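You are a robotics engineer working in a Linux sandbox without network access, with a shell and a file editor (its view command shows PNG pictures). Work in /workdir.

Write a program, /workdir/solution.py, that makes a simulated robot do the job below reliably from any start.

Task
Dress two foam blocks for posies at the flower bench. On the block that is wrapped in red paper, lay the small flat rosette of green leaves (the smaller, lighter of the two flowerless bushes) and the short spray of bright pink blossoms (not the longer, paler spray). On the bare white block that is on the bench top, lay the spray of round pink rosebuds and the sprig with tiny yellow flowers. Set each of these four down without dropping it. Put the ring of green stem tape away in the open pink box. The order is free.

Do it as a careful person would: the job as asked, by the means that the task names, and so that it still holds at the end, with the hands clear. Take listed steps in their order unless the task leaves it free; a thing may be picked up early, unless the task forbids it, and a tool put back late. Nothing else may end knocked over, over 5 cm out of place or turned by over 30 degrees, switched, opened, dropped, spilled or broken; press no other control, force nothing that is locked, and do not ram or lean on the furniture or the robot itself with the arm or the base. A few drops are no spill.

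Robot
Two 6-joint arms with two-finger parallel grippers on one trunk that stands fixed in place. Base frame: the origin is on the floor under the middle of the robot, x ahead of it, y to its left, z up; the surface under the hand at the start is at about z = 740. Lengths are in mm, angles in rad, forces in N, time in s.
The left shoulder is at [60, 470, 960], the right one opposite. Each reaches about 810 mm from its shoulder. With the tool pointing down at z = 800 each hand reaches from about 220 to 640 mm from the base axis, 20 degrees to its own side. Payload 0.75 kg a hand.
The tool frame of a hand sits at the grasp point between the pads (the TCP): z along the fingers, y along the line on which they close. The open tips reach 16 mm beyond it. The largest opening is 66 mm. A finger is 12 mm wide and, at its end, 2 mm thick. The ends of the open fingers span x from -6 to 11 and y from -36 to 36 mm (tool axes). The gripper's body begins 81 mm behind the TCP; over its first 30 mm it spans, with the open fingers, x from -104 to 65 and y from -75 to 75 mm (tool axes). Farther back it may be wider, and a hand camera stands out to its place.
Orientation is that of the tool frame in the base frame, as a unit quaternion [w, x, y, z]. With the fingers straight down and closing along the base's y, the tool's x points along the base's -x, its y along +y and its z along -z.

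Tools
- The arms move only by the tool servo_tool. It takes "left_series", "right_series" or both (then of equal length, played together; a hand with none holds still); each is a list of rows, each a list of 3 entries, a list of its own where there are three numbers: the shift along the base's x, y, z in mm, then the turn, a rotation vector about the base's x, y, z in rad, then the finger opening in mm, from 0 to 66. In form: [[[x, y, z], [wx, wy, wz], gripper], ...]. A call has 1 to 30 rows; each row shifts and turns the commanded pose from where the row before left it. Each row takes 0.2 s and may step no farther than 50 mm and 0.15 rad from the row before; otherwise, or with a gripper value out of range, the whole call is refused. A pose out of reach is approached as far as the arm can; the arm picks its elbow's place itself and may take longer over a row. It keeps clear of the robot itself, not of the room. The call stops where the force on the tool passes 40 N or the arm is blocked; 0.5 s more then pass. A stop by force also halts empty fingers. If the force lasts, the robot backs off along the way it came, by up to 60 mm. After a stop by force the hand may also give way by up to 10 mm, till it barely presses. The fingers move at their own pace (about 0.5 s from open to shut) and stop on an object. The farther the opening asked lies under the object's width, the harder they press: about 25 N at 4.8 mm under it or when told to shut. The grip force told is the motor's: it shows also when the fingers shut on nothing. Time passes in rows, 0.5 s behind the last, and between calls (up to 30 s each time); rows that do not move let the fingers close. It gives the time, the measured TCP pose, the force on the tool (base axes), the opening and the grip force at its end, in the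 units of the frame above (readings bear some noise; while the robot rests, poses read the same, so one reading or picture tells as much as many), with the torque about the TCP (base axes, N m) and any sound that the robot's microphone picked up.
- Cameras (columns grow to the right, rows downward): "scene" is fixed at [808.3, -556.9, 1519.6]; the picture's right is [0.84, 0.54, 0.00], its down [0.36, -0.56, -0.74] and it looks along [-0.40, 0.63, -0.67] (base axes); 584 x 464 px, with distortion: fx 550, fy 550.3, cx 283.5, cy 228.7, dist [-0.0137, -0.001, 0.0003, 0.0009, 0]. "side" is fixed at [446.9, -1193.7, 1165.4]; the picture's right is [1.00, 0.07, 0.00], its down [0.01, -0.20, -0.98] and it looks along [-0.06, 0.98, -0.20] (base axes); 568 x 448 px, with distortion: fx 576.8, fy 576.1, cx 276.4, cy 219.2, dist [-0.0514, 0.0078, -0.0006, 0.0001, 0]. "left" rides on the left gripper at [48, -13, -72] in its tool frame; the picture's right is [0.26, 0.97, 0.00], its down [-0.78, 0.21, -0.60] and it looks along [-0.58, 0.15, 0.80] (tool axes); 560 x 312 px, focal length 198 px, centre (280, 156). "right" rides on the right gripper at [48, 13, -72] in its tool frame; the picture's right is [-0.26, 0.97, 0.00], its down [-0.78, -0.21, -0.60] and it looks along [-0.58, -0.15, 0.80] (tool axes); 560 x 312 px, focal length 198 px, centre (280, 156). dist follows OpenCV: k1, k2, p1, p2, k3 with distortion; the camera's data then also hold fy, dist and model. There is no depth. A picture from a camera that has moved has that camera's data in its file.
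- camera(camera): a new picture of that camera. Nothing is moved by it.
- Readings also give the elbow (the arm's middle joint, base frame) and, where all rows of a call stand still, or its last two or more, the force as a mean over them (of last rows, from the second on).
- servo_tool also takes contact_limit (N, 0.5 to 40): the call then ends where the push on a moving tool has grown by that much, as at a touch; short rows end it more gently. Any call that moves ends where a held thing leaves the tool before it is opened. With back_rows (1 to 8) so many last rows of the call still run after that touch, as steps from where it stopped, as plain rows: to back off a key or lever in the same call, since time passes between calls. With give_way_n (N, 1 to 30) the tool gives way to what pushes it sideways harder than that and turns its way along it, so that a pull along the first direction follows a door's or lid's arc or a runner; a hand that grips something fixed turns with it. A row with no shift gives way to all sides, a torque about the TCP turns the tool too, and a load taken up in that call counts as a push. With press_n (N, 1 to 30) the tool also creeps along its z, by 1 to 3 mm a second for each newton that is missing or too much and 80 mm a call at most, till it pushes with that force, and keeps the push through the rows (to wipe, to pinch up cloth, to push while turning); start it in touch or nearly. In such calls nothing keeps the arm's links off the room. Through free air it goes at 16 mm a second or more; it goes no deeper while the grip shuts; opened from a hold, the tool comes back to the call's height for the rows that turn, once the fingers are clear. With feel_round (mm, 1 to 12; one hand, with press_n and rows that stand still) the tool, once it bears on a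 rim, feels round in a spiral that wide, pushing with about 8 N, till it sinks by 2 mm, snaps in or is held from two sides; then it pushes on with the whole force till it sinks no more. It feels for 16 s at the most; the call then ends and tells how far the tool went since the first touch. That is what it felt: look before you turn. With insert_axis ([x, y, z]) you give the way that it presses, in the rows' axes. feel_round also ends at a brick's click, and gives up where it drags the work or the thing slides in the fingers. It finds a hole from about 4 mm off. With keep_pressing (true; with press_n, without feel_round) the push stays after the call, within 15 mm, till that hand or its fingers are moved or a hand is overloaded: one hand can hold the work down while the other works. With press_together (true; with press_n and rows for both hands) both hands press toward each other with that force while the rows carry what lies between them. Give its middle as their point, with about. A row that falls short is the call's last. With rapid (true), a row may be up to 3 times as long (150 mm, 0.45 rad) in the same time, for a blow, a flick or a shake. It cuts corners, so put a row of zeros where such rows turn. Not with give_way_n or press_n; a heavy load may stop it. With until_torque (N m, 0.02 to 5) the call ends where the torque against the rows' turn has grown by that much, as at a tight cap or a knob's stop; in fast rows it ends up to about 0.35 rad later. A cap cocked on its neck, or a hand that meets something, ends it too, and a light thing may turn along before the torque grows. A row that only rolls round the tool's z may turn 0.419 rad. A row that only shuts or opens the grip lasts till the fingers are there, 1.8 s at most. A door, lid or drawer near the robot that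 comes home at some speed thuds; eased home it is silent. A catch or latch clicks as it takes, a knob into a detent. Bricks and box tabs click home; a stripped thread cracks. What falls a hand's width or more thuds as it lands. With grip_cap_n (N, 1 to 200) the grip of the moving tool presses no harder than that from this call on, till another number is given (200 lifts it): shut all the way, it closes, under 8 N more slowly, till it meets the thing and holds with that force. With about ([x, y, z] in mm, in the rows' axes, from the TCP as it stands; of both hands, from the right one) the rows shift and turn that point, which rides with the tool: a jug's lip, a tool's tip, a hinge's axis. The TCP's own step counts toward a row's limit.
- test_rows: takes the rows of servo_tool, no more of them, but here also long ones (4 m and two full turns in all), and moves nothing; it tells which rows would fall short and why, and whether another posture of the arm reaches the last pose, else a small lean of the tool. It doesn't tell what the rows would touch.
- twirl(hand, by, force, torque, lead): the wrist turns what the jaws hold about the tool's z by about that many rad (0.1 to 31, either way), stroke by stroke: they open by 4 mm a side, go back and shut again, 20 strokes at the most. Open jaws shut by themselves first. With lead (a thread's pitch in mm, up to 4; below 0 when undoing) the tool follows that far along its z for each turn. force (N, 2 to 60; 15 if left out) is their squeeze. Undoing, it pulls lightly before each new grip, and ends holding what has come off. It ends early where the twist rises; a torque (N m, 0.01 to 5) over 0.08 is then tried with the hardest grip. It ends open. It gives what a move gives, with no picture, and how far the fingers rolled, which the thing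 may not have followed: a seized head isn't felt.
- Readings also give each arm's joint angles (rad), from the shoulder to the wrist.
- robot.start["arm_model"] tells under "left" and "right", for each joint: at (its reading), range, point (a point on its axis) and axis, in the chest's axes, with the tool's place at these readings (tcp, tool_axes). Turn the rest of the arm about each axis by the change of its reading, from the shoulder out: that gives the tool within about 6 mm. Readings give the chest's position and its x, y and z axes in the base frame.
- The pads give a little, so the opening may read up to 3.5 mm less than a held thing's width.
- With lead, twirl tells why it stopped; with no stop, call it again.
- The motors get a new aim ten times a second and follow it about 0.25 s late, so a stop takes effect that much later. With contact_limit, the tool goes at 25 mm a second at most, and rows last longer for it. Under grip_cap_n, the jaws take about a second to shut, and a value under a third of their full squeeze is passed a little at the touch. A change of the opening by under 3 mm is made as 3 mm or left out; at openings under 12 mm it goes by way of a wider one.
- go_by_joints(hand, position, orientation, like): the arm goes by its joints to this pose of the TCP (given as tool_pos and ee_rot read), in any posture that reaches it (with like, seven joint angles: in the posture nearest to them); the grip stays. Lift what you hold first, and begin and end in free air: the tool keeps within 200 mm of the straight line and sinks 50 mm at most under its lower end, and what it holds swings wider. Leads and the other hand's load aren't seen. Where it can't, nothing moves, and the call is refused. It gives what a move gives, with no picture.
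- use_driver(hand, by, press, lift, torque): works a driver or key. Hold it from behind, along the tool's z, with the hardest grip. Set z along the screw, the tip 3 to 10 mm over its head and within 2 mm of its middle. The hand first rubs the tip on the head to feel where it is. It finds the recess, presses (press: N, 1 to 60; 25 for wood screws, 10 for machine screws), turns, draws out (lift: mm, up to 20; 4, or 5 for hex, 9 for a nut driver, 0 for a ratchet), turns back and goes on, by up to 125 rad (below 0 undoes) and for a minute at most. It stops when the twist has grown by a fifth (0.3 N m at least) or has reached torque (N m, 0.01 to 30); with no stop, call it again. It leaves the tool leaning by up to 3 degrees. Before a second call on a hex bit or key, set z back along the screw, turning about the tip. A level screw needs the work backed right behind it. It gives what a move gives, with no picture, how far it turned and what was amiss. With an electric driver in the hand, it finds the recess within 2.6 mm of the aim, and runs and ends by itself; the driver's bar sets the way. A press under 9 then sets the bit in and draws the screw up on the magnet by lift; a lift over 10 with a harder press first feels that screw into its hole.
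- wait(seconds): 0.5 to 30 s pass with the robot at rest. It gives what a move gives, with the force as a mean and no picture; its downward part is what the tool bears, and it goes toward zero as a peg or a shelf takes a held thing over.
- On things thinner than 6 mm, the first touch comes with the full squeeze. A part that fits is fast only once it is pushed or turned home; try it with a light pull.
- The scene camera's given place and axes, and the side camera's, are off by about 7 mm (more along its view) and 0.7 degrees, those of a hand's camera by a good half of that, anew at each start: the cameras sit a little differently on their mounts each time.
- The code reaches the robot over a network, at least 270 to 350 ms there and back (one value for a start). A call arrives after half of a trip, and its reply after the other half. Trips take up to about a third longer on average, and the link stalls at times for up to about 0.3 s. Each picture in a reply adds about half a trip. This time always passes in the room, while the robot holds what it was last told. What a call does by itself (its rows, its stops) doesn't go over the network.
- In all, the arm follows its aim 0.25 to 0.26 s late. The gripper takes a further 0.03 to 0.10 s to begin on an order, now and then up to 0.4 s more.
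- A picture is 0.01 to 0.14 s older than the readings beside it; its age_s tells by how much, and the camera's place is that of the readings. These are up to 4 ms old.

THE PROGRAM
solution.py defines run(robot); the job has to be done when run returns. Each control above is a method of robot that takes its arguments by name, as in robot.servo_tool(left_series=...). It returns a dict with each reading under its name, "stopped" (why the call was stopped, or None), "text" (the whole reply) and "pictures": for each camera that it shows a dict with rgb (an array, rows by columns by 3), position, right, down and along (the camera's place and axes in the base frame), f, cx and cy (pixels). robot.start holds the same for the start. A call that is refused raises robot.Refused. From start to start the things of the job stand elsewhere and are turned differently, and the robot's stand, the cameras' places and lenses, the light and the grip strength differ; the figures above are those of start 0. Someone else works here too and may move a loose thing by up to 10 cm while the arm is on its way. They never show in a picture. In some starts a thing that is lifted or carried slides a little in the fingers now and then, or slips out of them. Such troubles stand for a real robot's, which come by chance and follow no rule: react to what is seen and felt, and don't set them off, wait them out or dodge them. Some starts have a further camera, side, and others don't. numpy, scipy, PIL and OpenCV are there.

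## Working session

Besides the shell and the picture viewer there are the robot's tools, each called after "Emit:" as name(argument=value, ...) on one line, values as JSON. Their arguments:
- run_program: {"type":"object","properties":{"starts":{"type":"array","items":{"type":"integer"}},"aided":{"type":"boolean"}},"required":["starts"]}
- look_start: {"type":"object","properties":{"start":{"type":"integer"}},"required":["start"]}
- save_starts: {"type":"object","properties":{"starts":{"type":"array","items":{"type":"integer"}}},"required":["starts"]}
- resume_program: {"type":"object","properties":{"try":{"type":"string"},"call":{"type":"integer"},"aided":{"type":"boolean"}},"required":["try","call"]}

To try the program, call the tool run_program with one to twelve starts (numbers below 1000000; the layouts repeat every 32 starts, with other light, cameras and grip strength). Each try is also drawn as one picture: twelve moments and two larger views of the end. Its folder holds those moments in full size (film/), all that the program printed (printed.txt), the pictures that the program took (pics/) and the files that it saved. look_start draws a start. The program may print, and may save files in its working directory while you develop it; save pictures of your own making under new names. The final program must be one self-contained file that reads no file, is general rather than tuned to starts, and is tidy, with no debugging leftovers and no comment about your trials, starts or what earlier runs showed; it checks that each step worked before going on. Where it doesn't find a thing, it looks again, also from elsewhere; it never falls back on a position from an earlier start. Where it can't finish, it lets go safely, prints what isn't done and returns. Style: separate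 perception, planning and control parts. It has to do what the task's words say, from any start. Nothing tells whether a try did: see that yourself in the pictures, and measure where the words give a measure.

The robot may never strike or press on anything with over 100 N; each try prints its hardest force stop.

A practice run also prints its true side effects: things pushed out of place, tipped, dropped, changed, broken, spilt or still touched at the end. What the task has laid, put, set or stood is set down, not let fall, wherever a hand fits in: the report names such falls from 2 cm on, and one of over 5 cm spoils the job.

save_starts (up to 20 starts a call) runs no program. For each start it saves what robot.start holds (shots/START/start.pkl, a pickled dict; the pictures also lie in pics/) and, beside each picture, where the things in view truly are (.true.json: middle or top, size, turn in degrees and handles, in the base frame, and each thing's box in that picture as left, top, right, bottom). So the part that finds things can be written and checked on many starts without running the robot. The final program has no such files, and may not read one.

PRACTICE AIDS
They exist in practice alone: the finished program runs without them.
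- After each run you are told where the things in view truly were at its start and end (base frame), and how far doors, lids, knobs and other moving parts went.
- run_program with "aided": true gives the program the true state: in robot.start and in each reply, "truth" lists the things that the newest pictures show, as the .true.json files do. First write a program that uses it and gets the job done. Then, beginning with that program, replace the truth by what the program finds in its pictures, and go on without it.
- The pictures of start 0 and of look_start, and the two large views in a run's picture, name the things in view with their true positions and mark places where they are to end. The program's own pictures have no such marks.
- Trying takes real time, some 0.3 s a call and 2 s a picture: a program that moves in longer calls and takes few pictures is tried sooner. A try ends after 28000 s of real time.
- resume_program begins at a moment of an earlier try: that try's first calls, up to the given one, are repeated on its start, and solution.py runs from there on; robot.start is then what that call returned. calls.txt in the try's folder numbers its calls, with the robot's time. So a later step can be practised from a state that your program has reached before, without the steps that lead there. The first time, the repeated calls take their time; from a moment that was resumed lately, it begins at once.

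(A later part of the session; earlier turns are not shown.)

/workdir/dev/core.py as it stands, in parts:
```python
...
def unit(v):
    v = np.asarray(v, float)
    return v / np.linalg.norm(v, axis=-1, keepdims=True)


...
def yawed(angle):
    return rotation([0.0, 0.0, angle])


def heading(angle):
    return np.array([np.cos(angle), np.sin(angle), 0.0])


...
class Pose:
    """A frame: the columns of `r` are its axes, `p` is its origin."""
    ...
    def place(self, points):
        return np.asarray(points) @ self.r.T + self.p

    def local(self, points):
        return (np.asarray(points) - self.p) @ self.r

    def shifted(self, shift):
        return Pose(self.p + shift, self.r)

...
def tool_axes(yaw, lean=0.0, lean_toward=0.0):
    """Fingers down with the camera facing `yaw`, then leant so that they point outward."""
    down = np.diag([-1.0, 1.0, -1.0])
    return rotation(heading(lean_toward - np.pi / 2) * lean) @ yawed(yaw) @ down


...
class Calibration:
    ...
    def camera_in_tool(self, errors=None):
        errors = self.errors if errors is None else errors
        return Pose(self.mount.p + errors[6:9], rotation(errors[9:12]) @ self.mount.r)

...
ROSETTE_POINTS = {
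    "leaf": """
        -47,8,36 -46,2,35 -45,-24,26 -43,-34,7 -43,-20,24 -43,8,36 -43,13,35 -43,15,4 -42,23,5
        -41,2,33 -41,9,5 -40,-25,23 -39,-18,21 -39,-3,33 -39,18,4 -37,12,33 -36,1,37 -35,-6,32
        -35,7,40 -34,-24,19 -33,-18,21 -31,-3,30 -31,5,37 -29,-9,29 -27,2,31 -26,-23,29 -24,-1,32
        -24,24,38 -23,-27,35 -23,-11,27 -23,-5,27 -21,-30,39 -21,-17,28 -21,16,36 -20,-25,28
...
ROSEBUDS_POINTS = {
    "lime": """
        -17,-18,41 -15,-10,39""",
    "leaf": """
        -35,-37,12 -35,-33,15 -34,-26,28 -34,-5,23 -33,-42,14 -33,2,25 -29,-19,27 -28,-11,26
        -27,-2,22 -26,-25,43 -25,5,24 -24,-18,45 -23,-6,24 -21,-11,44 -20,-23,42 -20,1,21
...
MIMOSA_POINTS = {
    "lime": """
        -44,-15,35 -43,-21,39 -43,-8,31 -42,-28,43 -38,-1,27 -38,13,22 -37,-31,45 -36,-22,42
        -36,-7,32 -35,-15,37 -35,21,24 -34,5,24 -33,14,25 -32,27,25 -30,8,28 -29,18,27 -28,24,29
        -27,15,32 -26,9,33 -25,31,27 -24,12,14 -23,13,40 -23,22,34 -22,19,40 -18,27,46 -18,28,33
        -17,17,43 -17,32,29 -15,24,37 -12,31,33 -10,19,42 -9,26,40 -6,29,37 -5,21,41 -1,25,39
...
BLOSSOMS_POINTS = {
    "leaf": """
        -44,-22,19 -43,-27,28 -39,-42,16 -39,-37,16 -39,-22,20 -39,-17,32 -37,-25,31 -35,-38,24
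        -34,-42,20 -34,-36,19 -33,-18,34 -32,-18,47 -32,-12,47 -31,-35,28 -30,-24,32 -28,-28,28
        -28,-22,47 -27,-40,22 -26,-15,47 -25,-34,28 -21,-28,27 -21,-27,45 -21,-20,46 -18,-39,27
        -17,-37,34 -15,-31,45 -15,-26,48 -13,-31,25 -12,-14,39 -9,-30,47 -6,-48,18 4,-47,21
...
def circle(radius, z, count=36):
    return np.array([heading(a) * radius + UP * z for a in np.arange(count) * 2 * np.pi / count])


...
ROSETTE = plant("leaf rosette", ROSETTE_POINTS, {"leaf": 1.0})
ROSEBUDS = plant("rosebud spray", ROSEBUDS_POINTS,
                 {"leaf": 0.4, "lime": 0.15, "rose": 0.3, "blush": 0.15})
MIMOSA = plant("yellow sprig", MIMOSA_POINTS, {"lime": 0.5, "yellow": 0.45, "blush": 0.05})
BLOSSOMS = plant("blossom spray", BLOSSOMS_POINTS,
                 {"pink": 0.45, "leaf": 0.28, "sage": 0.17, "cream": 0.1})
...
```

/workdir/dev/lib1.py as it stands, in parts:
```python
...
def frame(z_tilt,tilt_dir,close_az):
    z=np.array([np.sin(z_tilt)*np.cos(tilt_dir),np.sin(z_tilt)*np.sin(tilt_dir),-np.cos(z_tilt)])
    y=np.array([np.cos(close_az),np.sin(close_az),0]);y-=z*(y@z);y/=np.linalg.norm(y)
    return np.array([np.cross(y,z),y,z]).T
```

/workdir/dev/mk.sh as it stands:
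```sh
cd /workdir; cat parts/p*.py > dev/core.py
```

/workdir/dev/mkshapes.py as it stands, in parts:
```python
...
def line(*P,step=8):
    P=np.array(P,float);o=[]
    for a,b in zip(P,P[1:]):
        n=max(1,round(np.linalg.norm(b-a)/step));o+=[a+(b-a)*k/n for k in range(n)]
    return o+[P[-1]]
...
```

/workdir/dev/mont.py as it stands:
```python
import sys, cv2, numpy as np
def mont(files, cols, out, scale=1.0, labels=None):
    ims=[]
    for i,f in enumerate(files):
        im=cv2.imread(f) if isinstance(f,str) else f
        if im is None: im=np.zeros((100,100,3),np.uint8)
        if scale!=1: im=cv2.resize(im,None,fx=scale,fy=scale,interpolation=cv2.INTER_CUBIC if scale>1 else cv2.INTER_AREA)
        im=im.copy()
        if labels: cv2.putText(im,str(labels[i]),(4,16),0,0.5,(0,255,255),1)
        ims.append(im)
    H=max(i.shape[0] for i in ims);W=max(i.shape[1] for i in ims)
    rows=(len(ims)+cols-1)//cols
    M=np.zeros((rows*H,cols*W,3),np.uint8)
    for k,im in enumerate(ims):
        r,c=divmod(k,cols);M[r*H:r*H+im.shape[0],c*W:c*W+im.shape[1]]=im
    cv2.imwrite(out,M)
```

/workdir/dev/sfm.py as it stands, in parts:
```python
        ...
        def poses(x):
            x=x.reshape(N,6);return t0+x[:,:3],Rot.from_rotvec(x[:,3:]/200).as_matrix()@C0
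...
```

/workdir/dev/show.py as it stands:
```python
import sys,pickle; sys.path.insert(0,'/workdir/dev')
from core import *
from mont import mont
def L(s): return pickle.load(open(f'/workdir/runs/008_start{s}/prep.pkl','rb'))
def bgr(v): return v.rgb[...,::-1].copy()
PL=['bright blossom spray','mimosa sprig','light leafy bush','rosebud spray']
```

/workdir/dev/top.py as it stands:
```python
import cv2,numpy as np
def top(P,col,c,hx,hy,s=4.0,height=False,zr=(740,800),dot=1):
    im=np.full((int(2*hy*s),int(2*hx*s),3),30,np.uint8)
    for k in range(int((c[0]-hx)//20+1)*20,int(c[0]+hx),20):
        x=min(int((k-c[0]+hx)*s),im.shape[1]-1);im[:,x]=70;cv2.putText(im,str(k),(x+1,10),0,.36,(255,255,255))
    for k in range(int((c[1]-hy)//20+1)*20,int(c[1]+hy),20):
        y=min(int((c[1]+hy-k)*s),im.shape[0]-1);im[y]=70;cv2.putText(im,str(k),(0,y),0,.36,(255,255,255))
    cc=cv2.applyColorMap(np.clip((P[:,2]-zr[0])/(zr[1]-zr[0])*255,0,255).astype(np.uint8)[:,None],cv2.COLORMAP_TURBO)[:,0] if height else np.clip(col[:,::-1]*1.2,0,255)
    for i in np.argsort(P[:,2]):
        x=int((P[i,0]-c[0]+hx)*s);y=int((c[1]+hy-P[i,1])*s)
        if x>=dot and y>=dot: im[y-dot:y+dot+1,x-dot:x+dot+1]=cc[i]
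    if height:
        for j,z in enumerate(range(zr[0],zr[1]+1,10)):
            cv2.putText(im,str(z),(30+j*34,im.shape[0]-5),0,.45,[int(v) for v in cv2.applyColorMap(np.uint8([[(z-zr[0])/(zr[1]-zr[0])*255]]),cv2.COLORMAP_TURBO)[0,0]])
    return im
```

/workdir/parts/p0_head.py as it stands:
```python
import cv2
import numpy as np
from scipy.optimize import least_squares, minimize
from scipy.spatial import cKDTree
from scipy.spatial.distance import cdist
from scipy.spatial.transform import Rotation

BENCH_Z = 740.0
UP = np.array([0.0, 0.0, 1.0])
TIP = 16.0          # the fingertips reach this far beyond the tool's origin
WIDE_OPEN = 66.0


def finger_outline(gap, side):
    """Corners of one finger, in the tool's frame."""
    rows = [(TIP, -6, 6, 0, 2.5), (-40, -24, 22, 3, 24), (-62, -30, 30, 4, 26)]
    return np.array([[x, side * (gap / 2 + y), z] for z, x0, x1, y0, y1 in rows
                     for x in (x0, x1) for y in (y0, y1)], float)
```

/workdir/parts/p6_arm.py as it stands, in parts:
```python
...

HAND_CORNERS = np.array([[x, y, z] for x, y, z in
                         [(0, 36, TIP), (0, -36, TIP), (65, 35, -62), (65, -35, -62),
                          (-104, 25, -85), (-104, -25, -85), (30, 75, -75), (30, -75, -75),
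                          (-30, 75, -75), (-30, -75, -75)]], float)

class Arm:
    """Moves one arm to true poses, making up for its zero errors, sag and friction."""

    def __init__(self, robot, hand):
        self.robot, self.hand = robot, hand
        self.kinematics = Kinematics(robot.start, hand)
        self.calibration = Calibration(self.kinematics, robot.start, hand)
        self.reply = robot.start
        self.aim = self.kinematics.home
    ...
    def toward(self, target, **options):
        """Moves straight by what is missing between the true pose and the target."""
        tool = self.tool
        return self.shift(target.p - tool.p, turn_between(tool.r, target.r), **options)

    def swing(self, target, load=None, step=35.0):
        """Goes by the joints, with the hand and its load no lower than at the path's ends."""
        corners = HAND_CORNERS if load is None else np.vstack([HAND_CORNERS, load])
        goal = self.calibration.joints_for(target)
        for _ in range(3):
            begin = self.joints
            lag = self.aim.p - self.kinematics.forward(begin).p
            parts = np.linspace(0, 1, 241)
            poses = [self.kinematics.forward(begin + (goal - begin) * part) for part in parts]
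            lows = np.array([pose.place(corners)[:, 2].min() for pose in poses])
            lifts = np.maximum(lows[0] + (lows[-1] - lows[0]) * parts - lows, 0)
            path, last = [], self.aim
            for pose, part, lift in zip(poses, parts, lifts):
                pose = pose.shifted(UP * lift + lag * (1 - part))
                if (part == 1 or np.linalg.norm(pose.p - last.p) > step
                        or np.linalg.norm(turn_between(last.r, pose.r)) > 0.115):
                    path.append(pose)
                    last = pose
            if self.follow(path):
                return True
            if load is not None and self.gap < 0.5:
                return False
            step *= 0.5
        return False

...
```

View /workdir/view/m0.png

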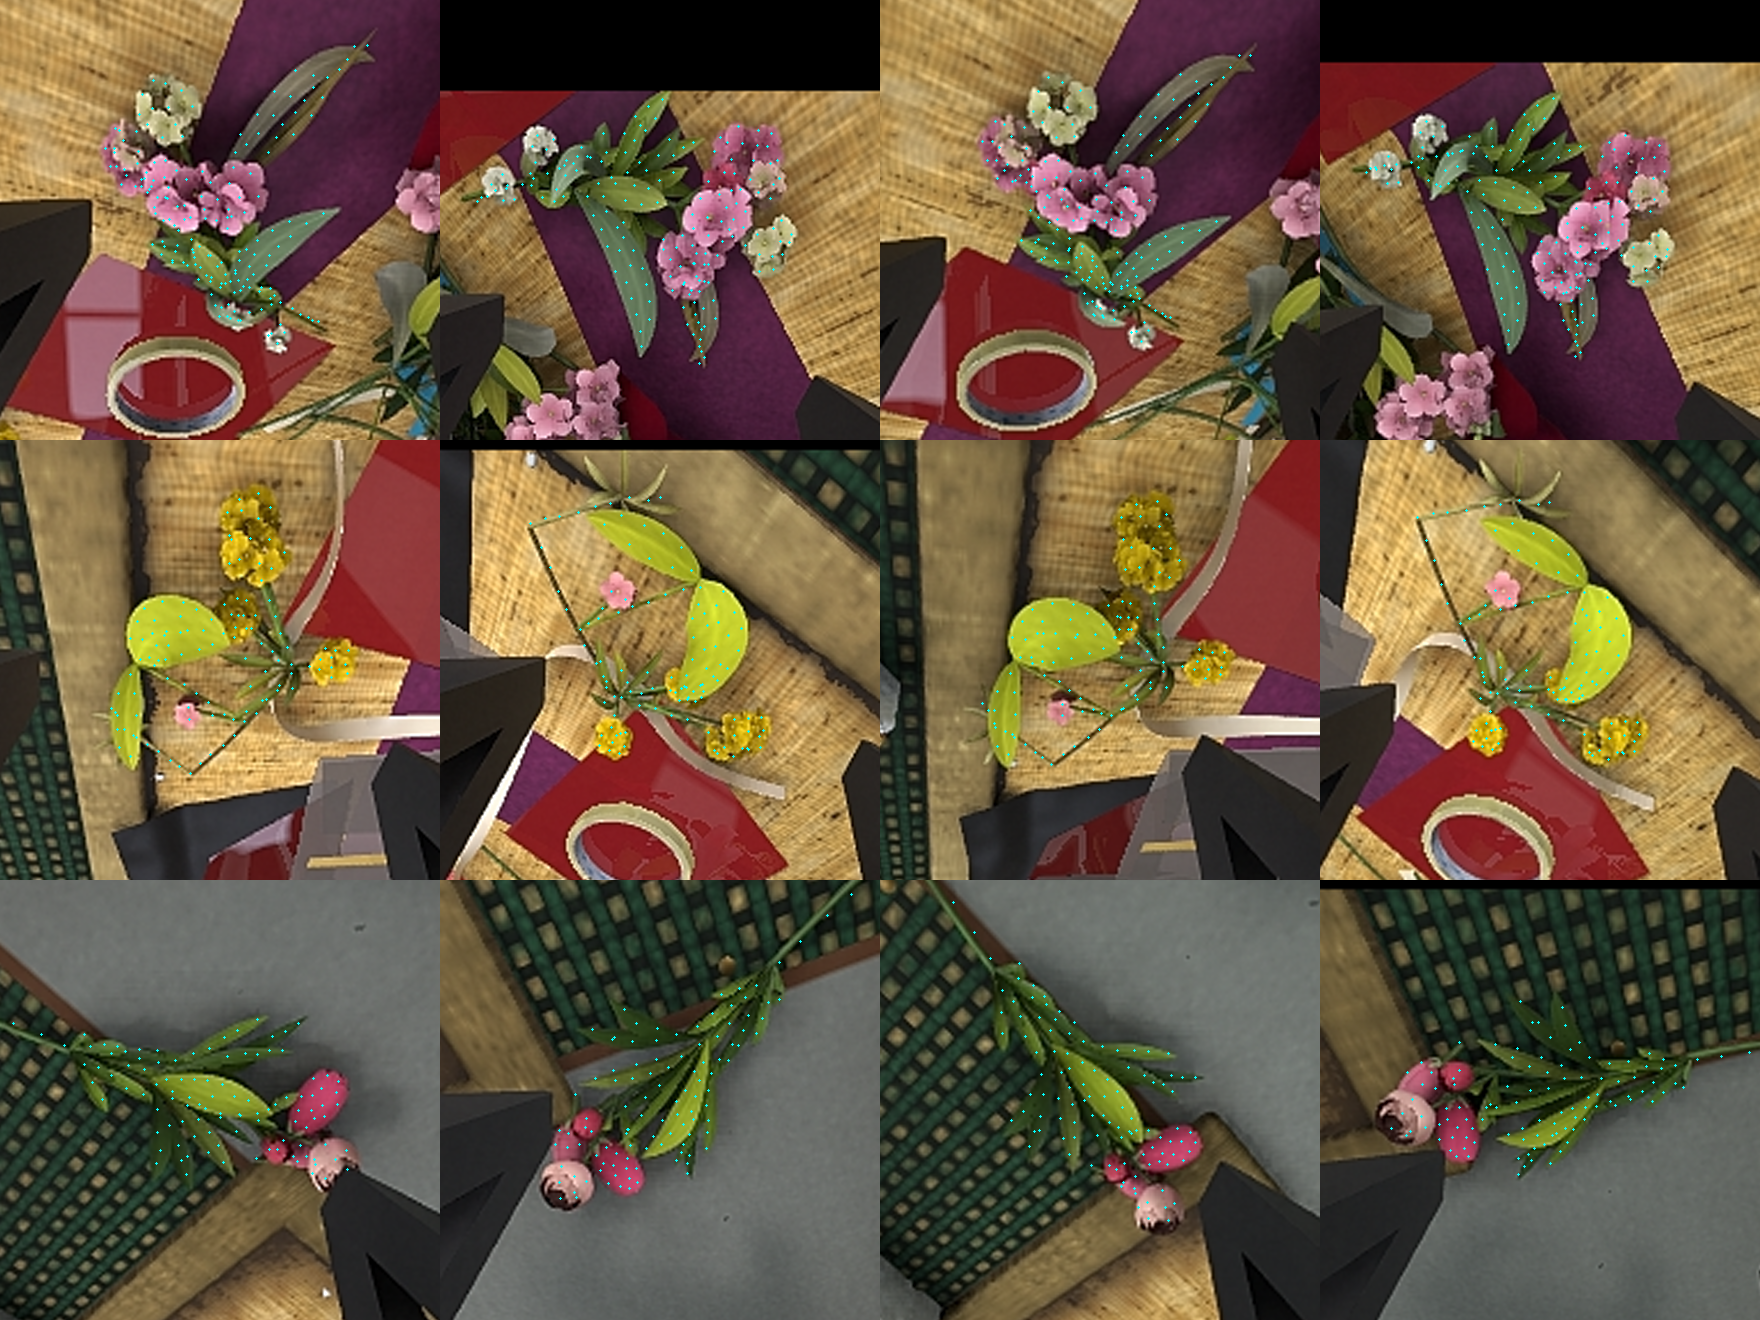

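```bash
cd /workdir; cat > dev/extra.py <<'E'
EXTRA={
'MIMOSA':{'drop':lambda g,p:(p[0]>44 and p[1]>21),
  'plain':line((-8,-64,12),(18,-31,13),(35,-1,15))+line((18,-31,13),(-34,4,20))+line((-8,-64,12),(-44,-35,18))+line((35,-1,15),(50,10,20))+line((35,-1,15),(7,24,17))
  +line((-44,-35,18),(-58,-22,24))+line((-44,-35,18),(-62,-44,18))+line((-44,-35,18),(-48,-52,24))+[(6,60,5),(12,54,8),(0,54,8),(6,24,8),(51,10,14),(-48,-40,8)]},
'BLOSSOMS':{'plain':line((-5,-44,15),(65,-66,5))+line((-12,-38,18),(-45,0,25))+[(-64,-4,3),(-55,-8,5),(-30,-20,10)]},
'ROSEBUDS':{'plain':line((-15,0,12),(-50,-38,16))+[(-40,-54,4),(-34,-58,5),(-60,-44,6)]},
'ROSETTE':{'plain':[(0,0,2),(8,8,4),(-8,8,4),(8,-8,4),(-8,-8,4)]+line((0,0,4),(20,45,18))},
}
E
python dev/mkshapes.py; sh dev/mk.sh
cat > dev/t6.py <<'E'
import sys,time; sys.path.insert(0,'/workdir/dev')
from show import *
from top import top
def hmap(P,r=5):
    H=np.zeros((200,200),np.float32)
    for x,y,z in P[np.argsort(P[:,2])]: cv2.circle(H,(int(round(y/2))+100,int(round(x/2))+100),int(r/2+.5),float(z+2),-1)
    return H
ims=[]
for A,B,half in((BLOSSOMS,ROSETTE,(64,72)),(MIMOSA,ROSEBUDS,(60,66))):
    print(A.name,A.middle.round(),B.name,B.middle.round())
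    H=hmap(A.points,6);res=[]
    g=np.arange(-100,101,4.);D=np.stack(np.meshgrid(g,g,indexing='ij'),-1).reshape(-1,2)
    for yaw in range(0,360,10):
        P=B.points@yawed(np.radians(yaw)).T
        ij=np.clip(np.rint((P[None,:,:2]+D[:,None])/2).astype(int)+100,0,199)
        rise=np.maximum(H[ij[...,0],ij[...,1]]-P[:,2],0).max(1)
        mB=(yawed(np.radians(yaw))@B.middle)[:2]
        for lim in(2,12,25):
          for k in np.flatnonzero(rise<=lim)[np.argsort(np.linalg.norm(D[rise<=lim]-A.middle[:2]/2,axis=1))[:60]]:
            Q=np.array([[0,0],A.middle[:2],D[k],D[k]+mB],np.float32);c,r=cv2.minEnclosingCircle(Q);res.append((lim,r,yaw,D[k],c))
    for lim in(2,12,25):
        R=sorted([r for r in res if r[0]==lim],key=lambda r:r[1]);seen=[]
        for r in R:
            if r[2] not in seen and len(seen)<8:seen.append(r[2]);print(lim,round(r[1]),r[2],r[3],end=' | ')
        print()
        _,r,yaw,d,c=R[0]
        P=np.vstack([A.points,B.points@yawed(np.radians(yaw)).T+[*d,0]])-[*c,0]
        col=np.vstack([np.tile([255,120,160],(len(A.points),1)),np.tile([90,200,60],(len(B.points),1))])
        im=top(P,col,(0,0),110,110,2.2,dot=4);cv2.circle(im,(242,242),int(half[0]*2.2),(255,255,255));ims.append(im)
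mont(ims,3,'view/m0.png')
E
python dev/t6.py
```

```text
ROSETTE {'plain': 30, 'leaf': 167}
ROSEBUDS {'plain': 47, 'rose': 16, 'leaf': 48, 'blush': 5, 'lime': 2}
MIMOSA {'lime': 37, 'plain': 64, 'yellow': 33, 'blush': 2}
BLOSSOMS {'plain': 54, 'cream': 25, 'pink': 49, 'sage': 23, 'leaf': 36}
blossom spray [-25.  -6.  32.] leaf rosette [ 0.  6. 25.]
2 39 90 [32. 48.] | 2 39 100 [28. 52.] | 2 39 80 [44. 32.] | 2 39 70 [48. 24.] | 2 41 110 [28. 56.] | 2 41 180 [56.  8.] | 2 41 170 [52. 24.] | 2 41 340 [20. 56.] | 
12 37 90 [32. 40.] | 12 38 100 [28. 48.] | 12 38 180 [48. 16.] | 12 39 80 [44. 32.] | 12 39 70 [48. 24.] | 12 39 190 [48. 24.] | 12 40 110 [12. 64.] | 12 40 120 [ 4. 68.] | 
25 36 350 [ -4. -72.] | 25 36 180 [48. -4.] | 25 36 100 [28. 44.] | 25 37 90 [32. 40.] | 25 37 130 [-4. 64.] | 25 37 200 [44. 20.] | 25 37 190 [48.  8.] | 25 37 120 [ 0. 64.] | 
yellow sprig [-4.  5. 23.] rosebud spray [-23. -14.  21.]
2 31 140 [  4. -44.] | 2 32 350 [ 28. -48.] | 2 33 150 [ -4. -56.] | 2 34 340 [ 20. -56.] | 2 34 0 [ 40. -44.] | 2 34 160 [  4. -60.] | 2 35 130 [-24. -56.] | 2 36 330 [  8. -64.] | 
12 22 140 [-16. -32.] | 12 22 20 [36. -8.] | 12 22 10 [ 36. -12.] | 12 24 150 [ -4. -36.] | 12 26 340 [ 40. -24.] | 12 27 170 [ 24. -20.] | 12 28 160 [ 20. -24.] | 12 28 180 [ 28. -20.] | 
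25 13 30 [16. 16.] | 25 13 110 [-12.   0.] | 25 13 120 [-8.  4.] | 25 13 130 [-4.  4.] | 25 13 140 [-8.  8.] | 25 13 230 [ 0. -8.] | 25 13 310 [ 12. -12.] | 25 14 100 [-16.   0.] | 
```

View /workdir/view/m0.png

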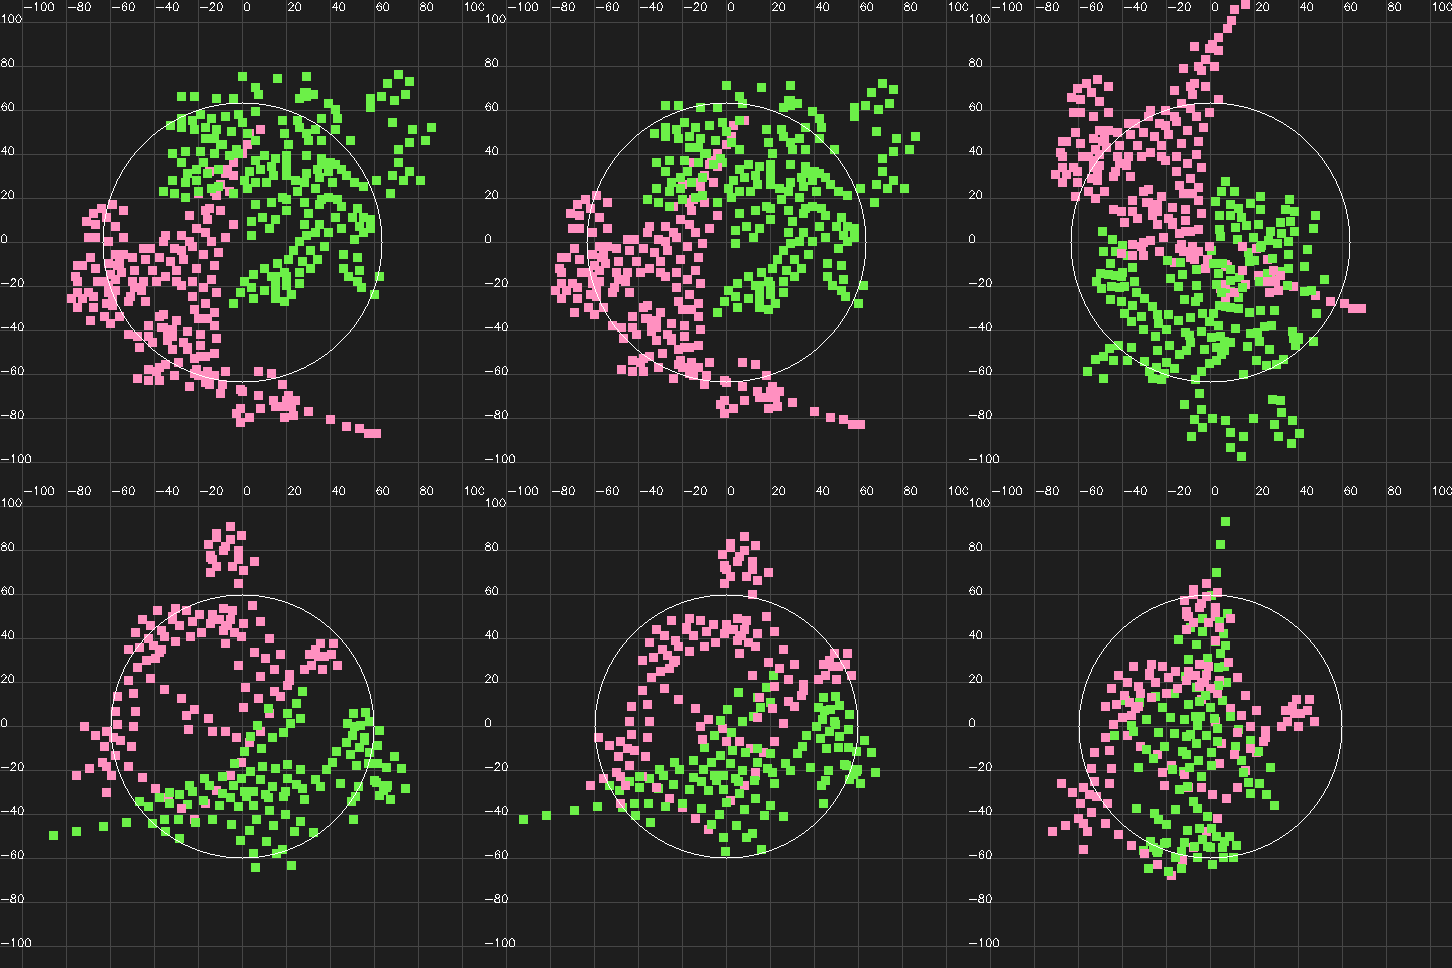

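```bash
cd /workdir; cat > parts/p4b_shapes.py <<'E'
# Where the fingers close, the direction (degrees) in which they close and how far that may be
# off, how wide they open, how far the tips pass the spot, and what speaks against the hold.
Hold = namedtuple("Hold", "spot across leeway opening depth drawback")


class Shape:
    """A rigid thing, as points in its own frame; z is up when it lies in its usual way."""

    def __init__(self, name, groups, weights, holds=(), symmetry=1, size=None):
        self.name, self.holds, self.symmetry, self.size = name, holds, symmetry, size
        self.points = np.vstack([p for colour, p in groups.items() if not colour.startswith("-")])
        self.marks = [(colour, np.float32(groups[colour]), weight / len(groups[colour]))
                      for colour, weight in weights.items()]
        self.middle = self.points.mean(0)
        self.radius = max(np.linalg.norm(p, axis=1).max() for p in groups.values())

    def distance(self, pose, other):
        """How far the shape's points move, on average, from one pose to another."""
        twins = [Pose(other.p, other.r @ yawed(2 * np.pi * k / self.symmetry))
                 for k in range(self.symmetry)]
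        return min(np.linalg.norm(pose.place(self.points) - twin.place(self.points), axis=1).mean()
                   for twin in twins)


def parsed(table):
    return {colour: np.array([point.split(",") for point in text.split()], float)
            for colour, text in table.items()}


def circle(radius, z, count=36):
    return np.array([heading(a) * radius + UP * z for a in np.arange(count) * 2 * np.pi / count])


def rectangle(half_x, half_y, z, count=8):
    corners = np.array([[half_x, half_y, z], [-half_x, half_y, z],
                        [-half_x, -half_y, z], [half_x, -half_y, z]], float)
    return np.vstack([np.linspace(a, b, count, endpoint=False)
                      for a, b in zip(corners, np.roll(corners, -1, 0))])


ROSETTE = Shape("leaf rosette", parsed(ROSETTE_POINTS), {"leaf": 1.0}, [
    Hold((15, 47, 27), 0, 15, 66, 15, 0.0),
    Hold((0, -8, 42), 20, 15, 36, 14, 1.0)])
ROSEBUDS = Shape("rosebud spray", parsed(ROSEBUDS_POINTS),
                 {"leaf": 0.4, "lime": 0.15, "rose": 0.3, "blush": 0.15}, [
    Hold((-48, -51, 20), 160, 15, 66, 16, 0.0),
    Hold((4, 24, 12), 139, 15, 50, 10, 0.5)])
MIMOSA = Shape("yellow sprig", parsed(MIMOSA_POINTS),
               {"lime": 0.5, "yellow": 0.45, "blush": 0.05}, [
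    Hold((7, 55, 25), 20, 20, 48, 15, 0.0)])
BLOSSOMS = Shape("blossom spray", parsed(BLOSSOMS_POINTS),
                 {"pink": 0.45, "leaf": 0.28, "sage": 0.17, "cream": 0.1}, [
    Hold((-45, 8, 42), 121, 15, 44, 14, 0.0)])
RING = Shape("tape ring", {
    "sage": circle(43.5, 12), "cream": circle(38.5, 12), "plain": circle(43.5, 0, 18),
    "-sage": np.vstack([circle(28, 12, 18), circle(56, 12, 18)]),
}, {"sage": 0.7, "cream": 0.3, "-sage": 0.4}, symmetry=36)
RED_BLOCK = Shape("red block", {
    "red": np.vstack([rectangle(60, 61, 41), rectangle(35, 35, 41, 3),
                      rectangle(60, 61, 8, 4)]) + [0, 8, 0],
    "white": np.linspace([-55, -69, 40], [55, -69, 40], 10),
    "-red": np.linspace([-55, -61, 41], [55, -61, 41], 10),
}, {"red": 0.8, "white": 0.2, "-red": 0.2}, size=(128, 143, 41))
WHITE_BLOCK = Shape("white block", {
    "white": np.vstack([rectangle(56, 62, 46), rectangle(35, 35, 46, 3)]),
    "-white": rectangle(64, 70, 46),
}, {"white": 1.0, "-white": 0.3}, symmetry=2, size=(119, 131, 46))
BOX = Shape("pink box", {
    "pale": np.vstack([rectangle(59, 59, 97), rectangle(35, 35, 97, 3)]),
    "pink": rectangle(65, 65, 97), "-pale": rectangle(70, 70, 97),
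}, {"pale": 0.8, "pink": 0.2, "-pale": 0.5}, symmetry=4, size=(131, 131, 97))


E
cat > parts/p5_plan.py <<'E'
# ======================================================================================
# Planning: free space, viewpoints, grasps and the layout on a block
# ======================================================================================

class Heights:
    """How high the robot's stand and the given things reach over each spot of the bench."""

    CELL, CORNER = 3.0, np.array([-100.0, -800.0])

    def __init__(self, poses):
        self.map = np.full((400, 560), BENCH_Z, np.float32)
        self.map[:self._cells([STAND_FRONT, 0.0])[0]] = STAND_TOP
        for shape, pose in poses.items():
            layer = np.zeros_like(self.map)
            if shape.size:
                x, y, z = shape.size
                corners = self._cells(pose.place(rectangle(x / 2 + 4, y / 2 + 4, z, 1)))
                cv2.fillConvexPoly(layer, corners[:, ::-1].copy(), float(pose.p[2] + z))
            else:
                points = pose.place(shape.points)
                np.maximum.at(layer, tuple(self._cells(points).T), points[:, 2] + 2)
                layer = cv2.dilate(layer, cv2.getStructuringElement(cv2.MORPH_ELLIPSE, (5, 5)))
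            self.map = np.maximum(self.map, layer)

    def _cells(self, points):
        cells = np.rint((np.asarray(points)[..., :2] - self.CORNER) / self.CELL)
        return np.clip(cells, 0, np.array(self.map.shape) - 1).astype(np.int32)

    def at(self, points):
        cells = self._cells(points)
        return self.map[cells[..., 0], cells[..., 1]]

    def clearance(self, points):
        return (points[..., 2] - self.at(points)).min(-1)


def finger_size(back):
    """Half a finger's width, and its thickness, so far behind its tip."""
    return 5.5 + 0.27 * back, np.minimum(2 + 0.4 * back, 24)


def finger_points(opening):
    return np.array([[a * finger_size(back)[0], b * (opening / 2 + c * finger_size(back)[1]),
                      TIP - back] for back in (0, 8, 16, 26, 38, 52, 66)
                     for a in (-1, 0, 1) for b in (-1, 1) for c in (0, 1)])


def tool_orientations():
    """Downward orientations of the tool, and how far (degrees) each leans."""
    leans = [(x, y) for x in range(-42, 43, 6) for y in range(-42, 43, 6) if np.hypot(x, y) < 44]
    axes = [tool_axes(yaw, np.radians(np.hypot(x, y)), np.arctan2(y, x))
            for x, y in leans for yaw in np.radians(np.arange(0, 360, 8))]
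    axes = np.array(axes)
    return axes, np.degrees(np.arccos(np.clip(-axes[:, 2, 2], -1, 1)))


ORIENTATIONS, LEANS = tool_orientations()
Grasp = namedtuple("Grasp", "cost hold tool")


def strain(arm, *tools):
    """The cost of working near the arm's limits; infinite where it can't get there."""
    slack = min(arm.slack(tool) for tool in tools)
    return np.inf if slack < 0.04 else 2 * max(0.0, 1 - slack / 0.25) ** 2


def backed(tool, distance):
    return tool.shifted(-distance * tool.r[:, 2])


def viewpoint(arm, point, yaw, distance):
    """A pose of the tool, about `yaw`, whose camera has the point clear of the fingers."""
    camera, bearing = arm.calibration.camera_in_tool(), arm.kinematics.bearing(point)
    for off in np.radians([0, -25, 25, -50, 50, -90, 90, 180]):
        for lean in np.radians(np.arange(0, 60, 5)):
            axes = tool_axes(yaw + off, lean, bearing)
            ray = axes @ camera.r @ unit([0, -0.36, 1])
            tool = Pose(point - ray * distance - axes @ camera.p, axes)
            tool.p[2] = max(tool.p[2], LOOK_HEIGHT)
            if arm.slack(tool) > 0.1 and tool.p[0] > STAND_FRONT + 40:
                return tool
    return None


def rate_hold(hold, points, pose, heights):
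    """Costs and tool poses of all the ways in which the hand can take one hold."""
    across = pose.r @ heading(np.radians(hold.across))
    off = np.degrees(np.arccos(np.clip(np.abs(ORIENTATIONS[:, :, 1] @ across), 0, 1)))
    chosen = off <= hold.leeway
    axes, off, leans = ORIENTATIONS[chosen], off[chosen], LEANS[chosen]
    places = pose.place(hold.spot) + axes[:, :, 2] * (hold.depth - TIP)
    fingers = places[:, None] + finger_points(hold.opening) @ axes.transpose(0, 2, 1)
    short = np.maximum(3 - heights.clearance(fingers), 0)
    places = places - axes[:, :, 2] * (short / -axes[:, 2, 2])[:, None]
    body = heights.clearance(places[:, None] + BODY_POINTS @ axes.transpose(0, 2, 1))
    x, y, z = np.moveaxis((points - places[:, None]) @ axes, -1, 0)
    half_width, thickness = finger_size(TIP - z)
    beside = np.minimum(TIP - z, half_width - np.abs(x))
    outward = np.abs(y) - hold.opening / 2
    struck = np.clip(np.minimum(beside, np.minimum(outward, thickness - outward)) + 4, 0, 6).sum(1)
    snagged = ((beside > 0) & (outward < 0) & (TIP - z > hold.depth + 18)).sum(1)
    slant = np.degrees(np.arcsin(axes[:, 2, 1]))
    costs = (hold.drawback + (off / hold.leeway) ** 2 + (slant / 12) ** 2 + (leans / 30) ** 2
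             + struck / 8 + snagged / 6 + (short / 6) ** 2)
    costs[(body < 12) | (short > hold.depth + 2)] = np.inf
    return costs, places, axes


def plan_grasps(arm, shape, pose, heights, holds, count=12):
    """Clearly different ways to take a plant, the best first."""
    options = []
    for hold in holds:
        costs, places, axes = rate_hold(hold, pose.place(shape.points), pose, heights)
        for k in np.argsort(costs)[:600]:
            tool = Pose(places[k], axes[k])
            cost = costs[k] + strain(arm, tool)
            if cost < np.inf:
                options.append(Grasp(cost, hold, tool))
    best = []
    for grasp in sorted(options, key=lambda option: option.cost):
        if len(best) == count:
            break
        if (all(other.hold != grasp.hold or np.trace(other.tool.r.T @ grasp.tool.r) < 2.94
                for other in best)
                and strain(arm, backed(grasp.tool, HOVER), grasp.tool.shifted(UP * 90)) < np.inf):
            best.append(grasp)
    return best


E
python - <<'E'
import re
p='/workdir/parts/p0_head.py';s=open(p).read()
s=s.replace('import cv2\n','from collections import namedtuple\n\nimport cv2\n')
s=s.replace('WIDE_OPEN = 66.0\n','''WIDE_OPEN = 66.0
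STAND_FRONT, STAND_TOP = 190.0, 825.0       # the slab on which the arms are mounted
LOOK_HEIGHT = 885.0                         # the tool clears all things on the bench from here up
HOVER = 85.0                                # the last stretch to a grasp runs along the fingers

# The underside of the gripper's body and of its cameras, in the tool's frame.
BODY_POINTS = np.array([[x, y, z] for x, half, z in [(65, 35, -62), (30, 75, -75), (-30, 75, -75),
                                                     (-65, 25, -81), (-104, 25, -85)]
                        for y in np.linspace(-half, half, 5)])
''')
open(p,'w').write(s)
p='/workdir/parts/p6_arm.py';s=open(p).read()
s=s[:s.index('HAND_CORNERS =')]+s[s.index('class Arm'):]
s=s.replace('''corners = HAND_CORNERS if load is None else np.vstack([HAND_CORNERS, load])''','''corners = np.vstack([BODY_POINTS, finger_points(self.opening)[:12],
                             np.zeros((0, 3)) if load is None else load])''')
s=s.replace('''    def swing(''','''    def settle(self, target, within=2.0, tries=3, step=8.0):
        """Closes in on a target; tells how far off the tool stays."""
        for _ in range(tries):
            if not self.toward(target, step=step):
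                break
            if np.linalg.norm(target.p - self.tool.p) < within:
                break
        return np.linalg.norm(target.p - self.tool.p)

    def swing(''')
open(p,'w').write(s)
E
sh dev/mk.sh
cat > dev/t7.py <<'E'
import sys,time; sys.path.insert(0,'/workdir/dev')
from show import *
class R:pass
D=L(1);r=R();r.start=D['start'];arm=Arm(r,'left');arm.calibration=D['left']
def desc(g,pose):
    t=g.tool;l=np.degrees(np.arccos(-t.r[2,2]));a=pose.r.T@t.r
    return f"c{g.cost:.2f} lean{l:.0f}>{np.degrees(np.arctan2(a[1,2],a[0,2])):.0f} az{np.degrees(np.arctan2(a[1,1],a[0,1])):.0f} slant{np.degrees(np.arcsin(t.r[2,1])):.0f} tip{pose.local(t.place([0,0,16])).round()} sl{arm.slack(t):.2f}"
H=Hold
for sh,c,holds in((MIMOSA,(590,68,740),[H((7,55,25),20,20,48,15,0),H((-20,22,38),115,20,44,14,0),H((5,-22,15),56,15,24,8,0),H((-38,-15,38),0,20,36,14,0),H((51,10,24),60,40,40,12,0)]),
  (BLOSSOMS,(735,269,740),[H((-45,8,42),121,15,44,14,0),H((-66,0,20),75,25,56,12,0),H((-58,28,32),60,40,44,12,0),H((-52,5,44),100,25,50,14,0)])):
    p=Pose(c)
    for h in holds:
        t=time.time();G=plan_grasps(arm,sh,p,Heights({}),[h]);print(sh.name,h[:5],round(time.time()-t,2))
        for g in G[:2]:print('   ',desc(g,p))
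E
python dev/t7.py
```

```text
yellow sprig ((7, 55, 25), 20, 20, 48, 15) 0.12
    c0.98 lean27>-63 az-158 slant-2 tip[10. 49. 12.] sl0.20
    c1.04 lean27>-63 az19 slant4 tip[10. 49. 12.] sl0.20
yellow sprig ((-20, 22, 38), 115, 20, 44, 14) 0.08
    c1.40 lean18>0 az-71 slant6 tip[-16.  22.  25.] sl0.11
    c1.43 lean18>0 az105 slant-5 tip[-16.  22.  25.] sl0.11
yellow sprig ((5, -22, 15), 56, 15, 24, 8) 0.06
    c7.45 lean32>-22 az-117 slant-3 tip[  9. -24.   8.] sl0.10
    c7.55 lean32>-22 az60 slant5 tip[  9. -24.   8.] sl0.10
yellow sprig ((-38, -15, 38), 0, 20, 36, 14) 0.07
    c1.61 lean25>-76 az-173 slant-3 tip[-37. -21.  25.] sl0.15
    c1.66 lean25>-76 az3 slant5 tip[-37. -21.  25.] sl0.15
yellow sprig ((51, 10, 24), 60, 40, 40, 12) 0.08
    c3.03 lean38>-18 az-103 slant4 tip[58.  8. 15.] sl0.07
    c3.14 lean38>-18 az73 slant-1 tip[58.  8. 15.] sl0.07
blossom spray ((-45, 8, 42), 121, 15, 44, 14) 0.05
    c5.94 lean31>11 az-71 slant4 tip[-38.   9.  30.] sl0.18
    c6.00 lean32>22 az114 slant-1 tip[-38.  11.  30.] sl0.13
blossom spray ((-66, 0, 20), 75, 25, 56, 12) 0.16
    c3.51 lean24>0 az97 slant-3 tip[-61.   0.   9.] sl0.20
    c3.64 lean24>0 az-86 slant2 tip[-61.   0.   9.] sl0.20
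blossom spray ((-58, 28, 32), 60, 40, 44, 12) 0.18
    c1.45 lean25>-45 az-134 slant0 tip[-54.  24.  21.] sl0.20
    c1.50 lean25>-45 az50 slant-2 tip[-54.  24.  21.] sl0.20
blossom spray ((-52, 5, 44), 100, 25, 50, 14) 0.1
    c1.91 lean24>0 az83 slant3 tip[-46.   5.  31.] sl0.18
    c1.93 lean24>0 az-94 slant-2 tip[-46.   5.  31.] sl0.18
```

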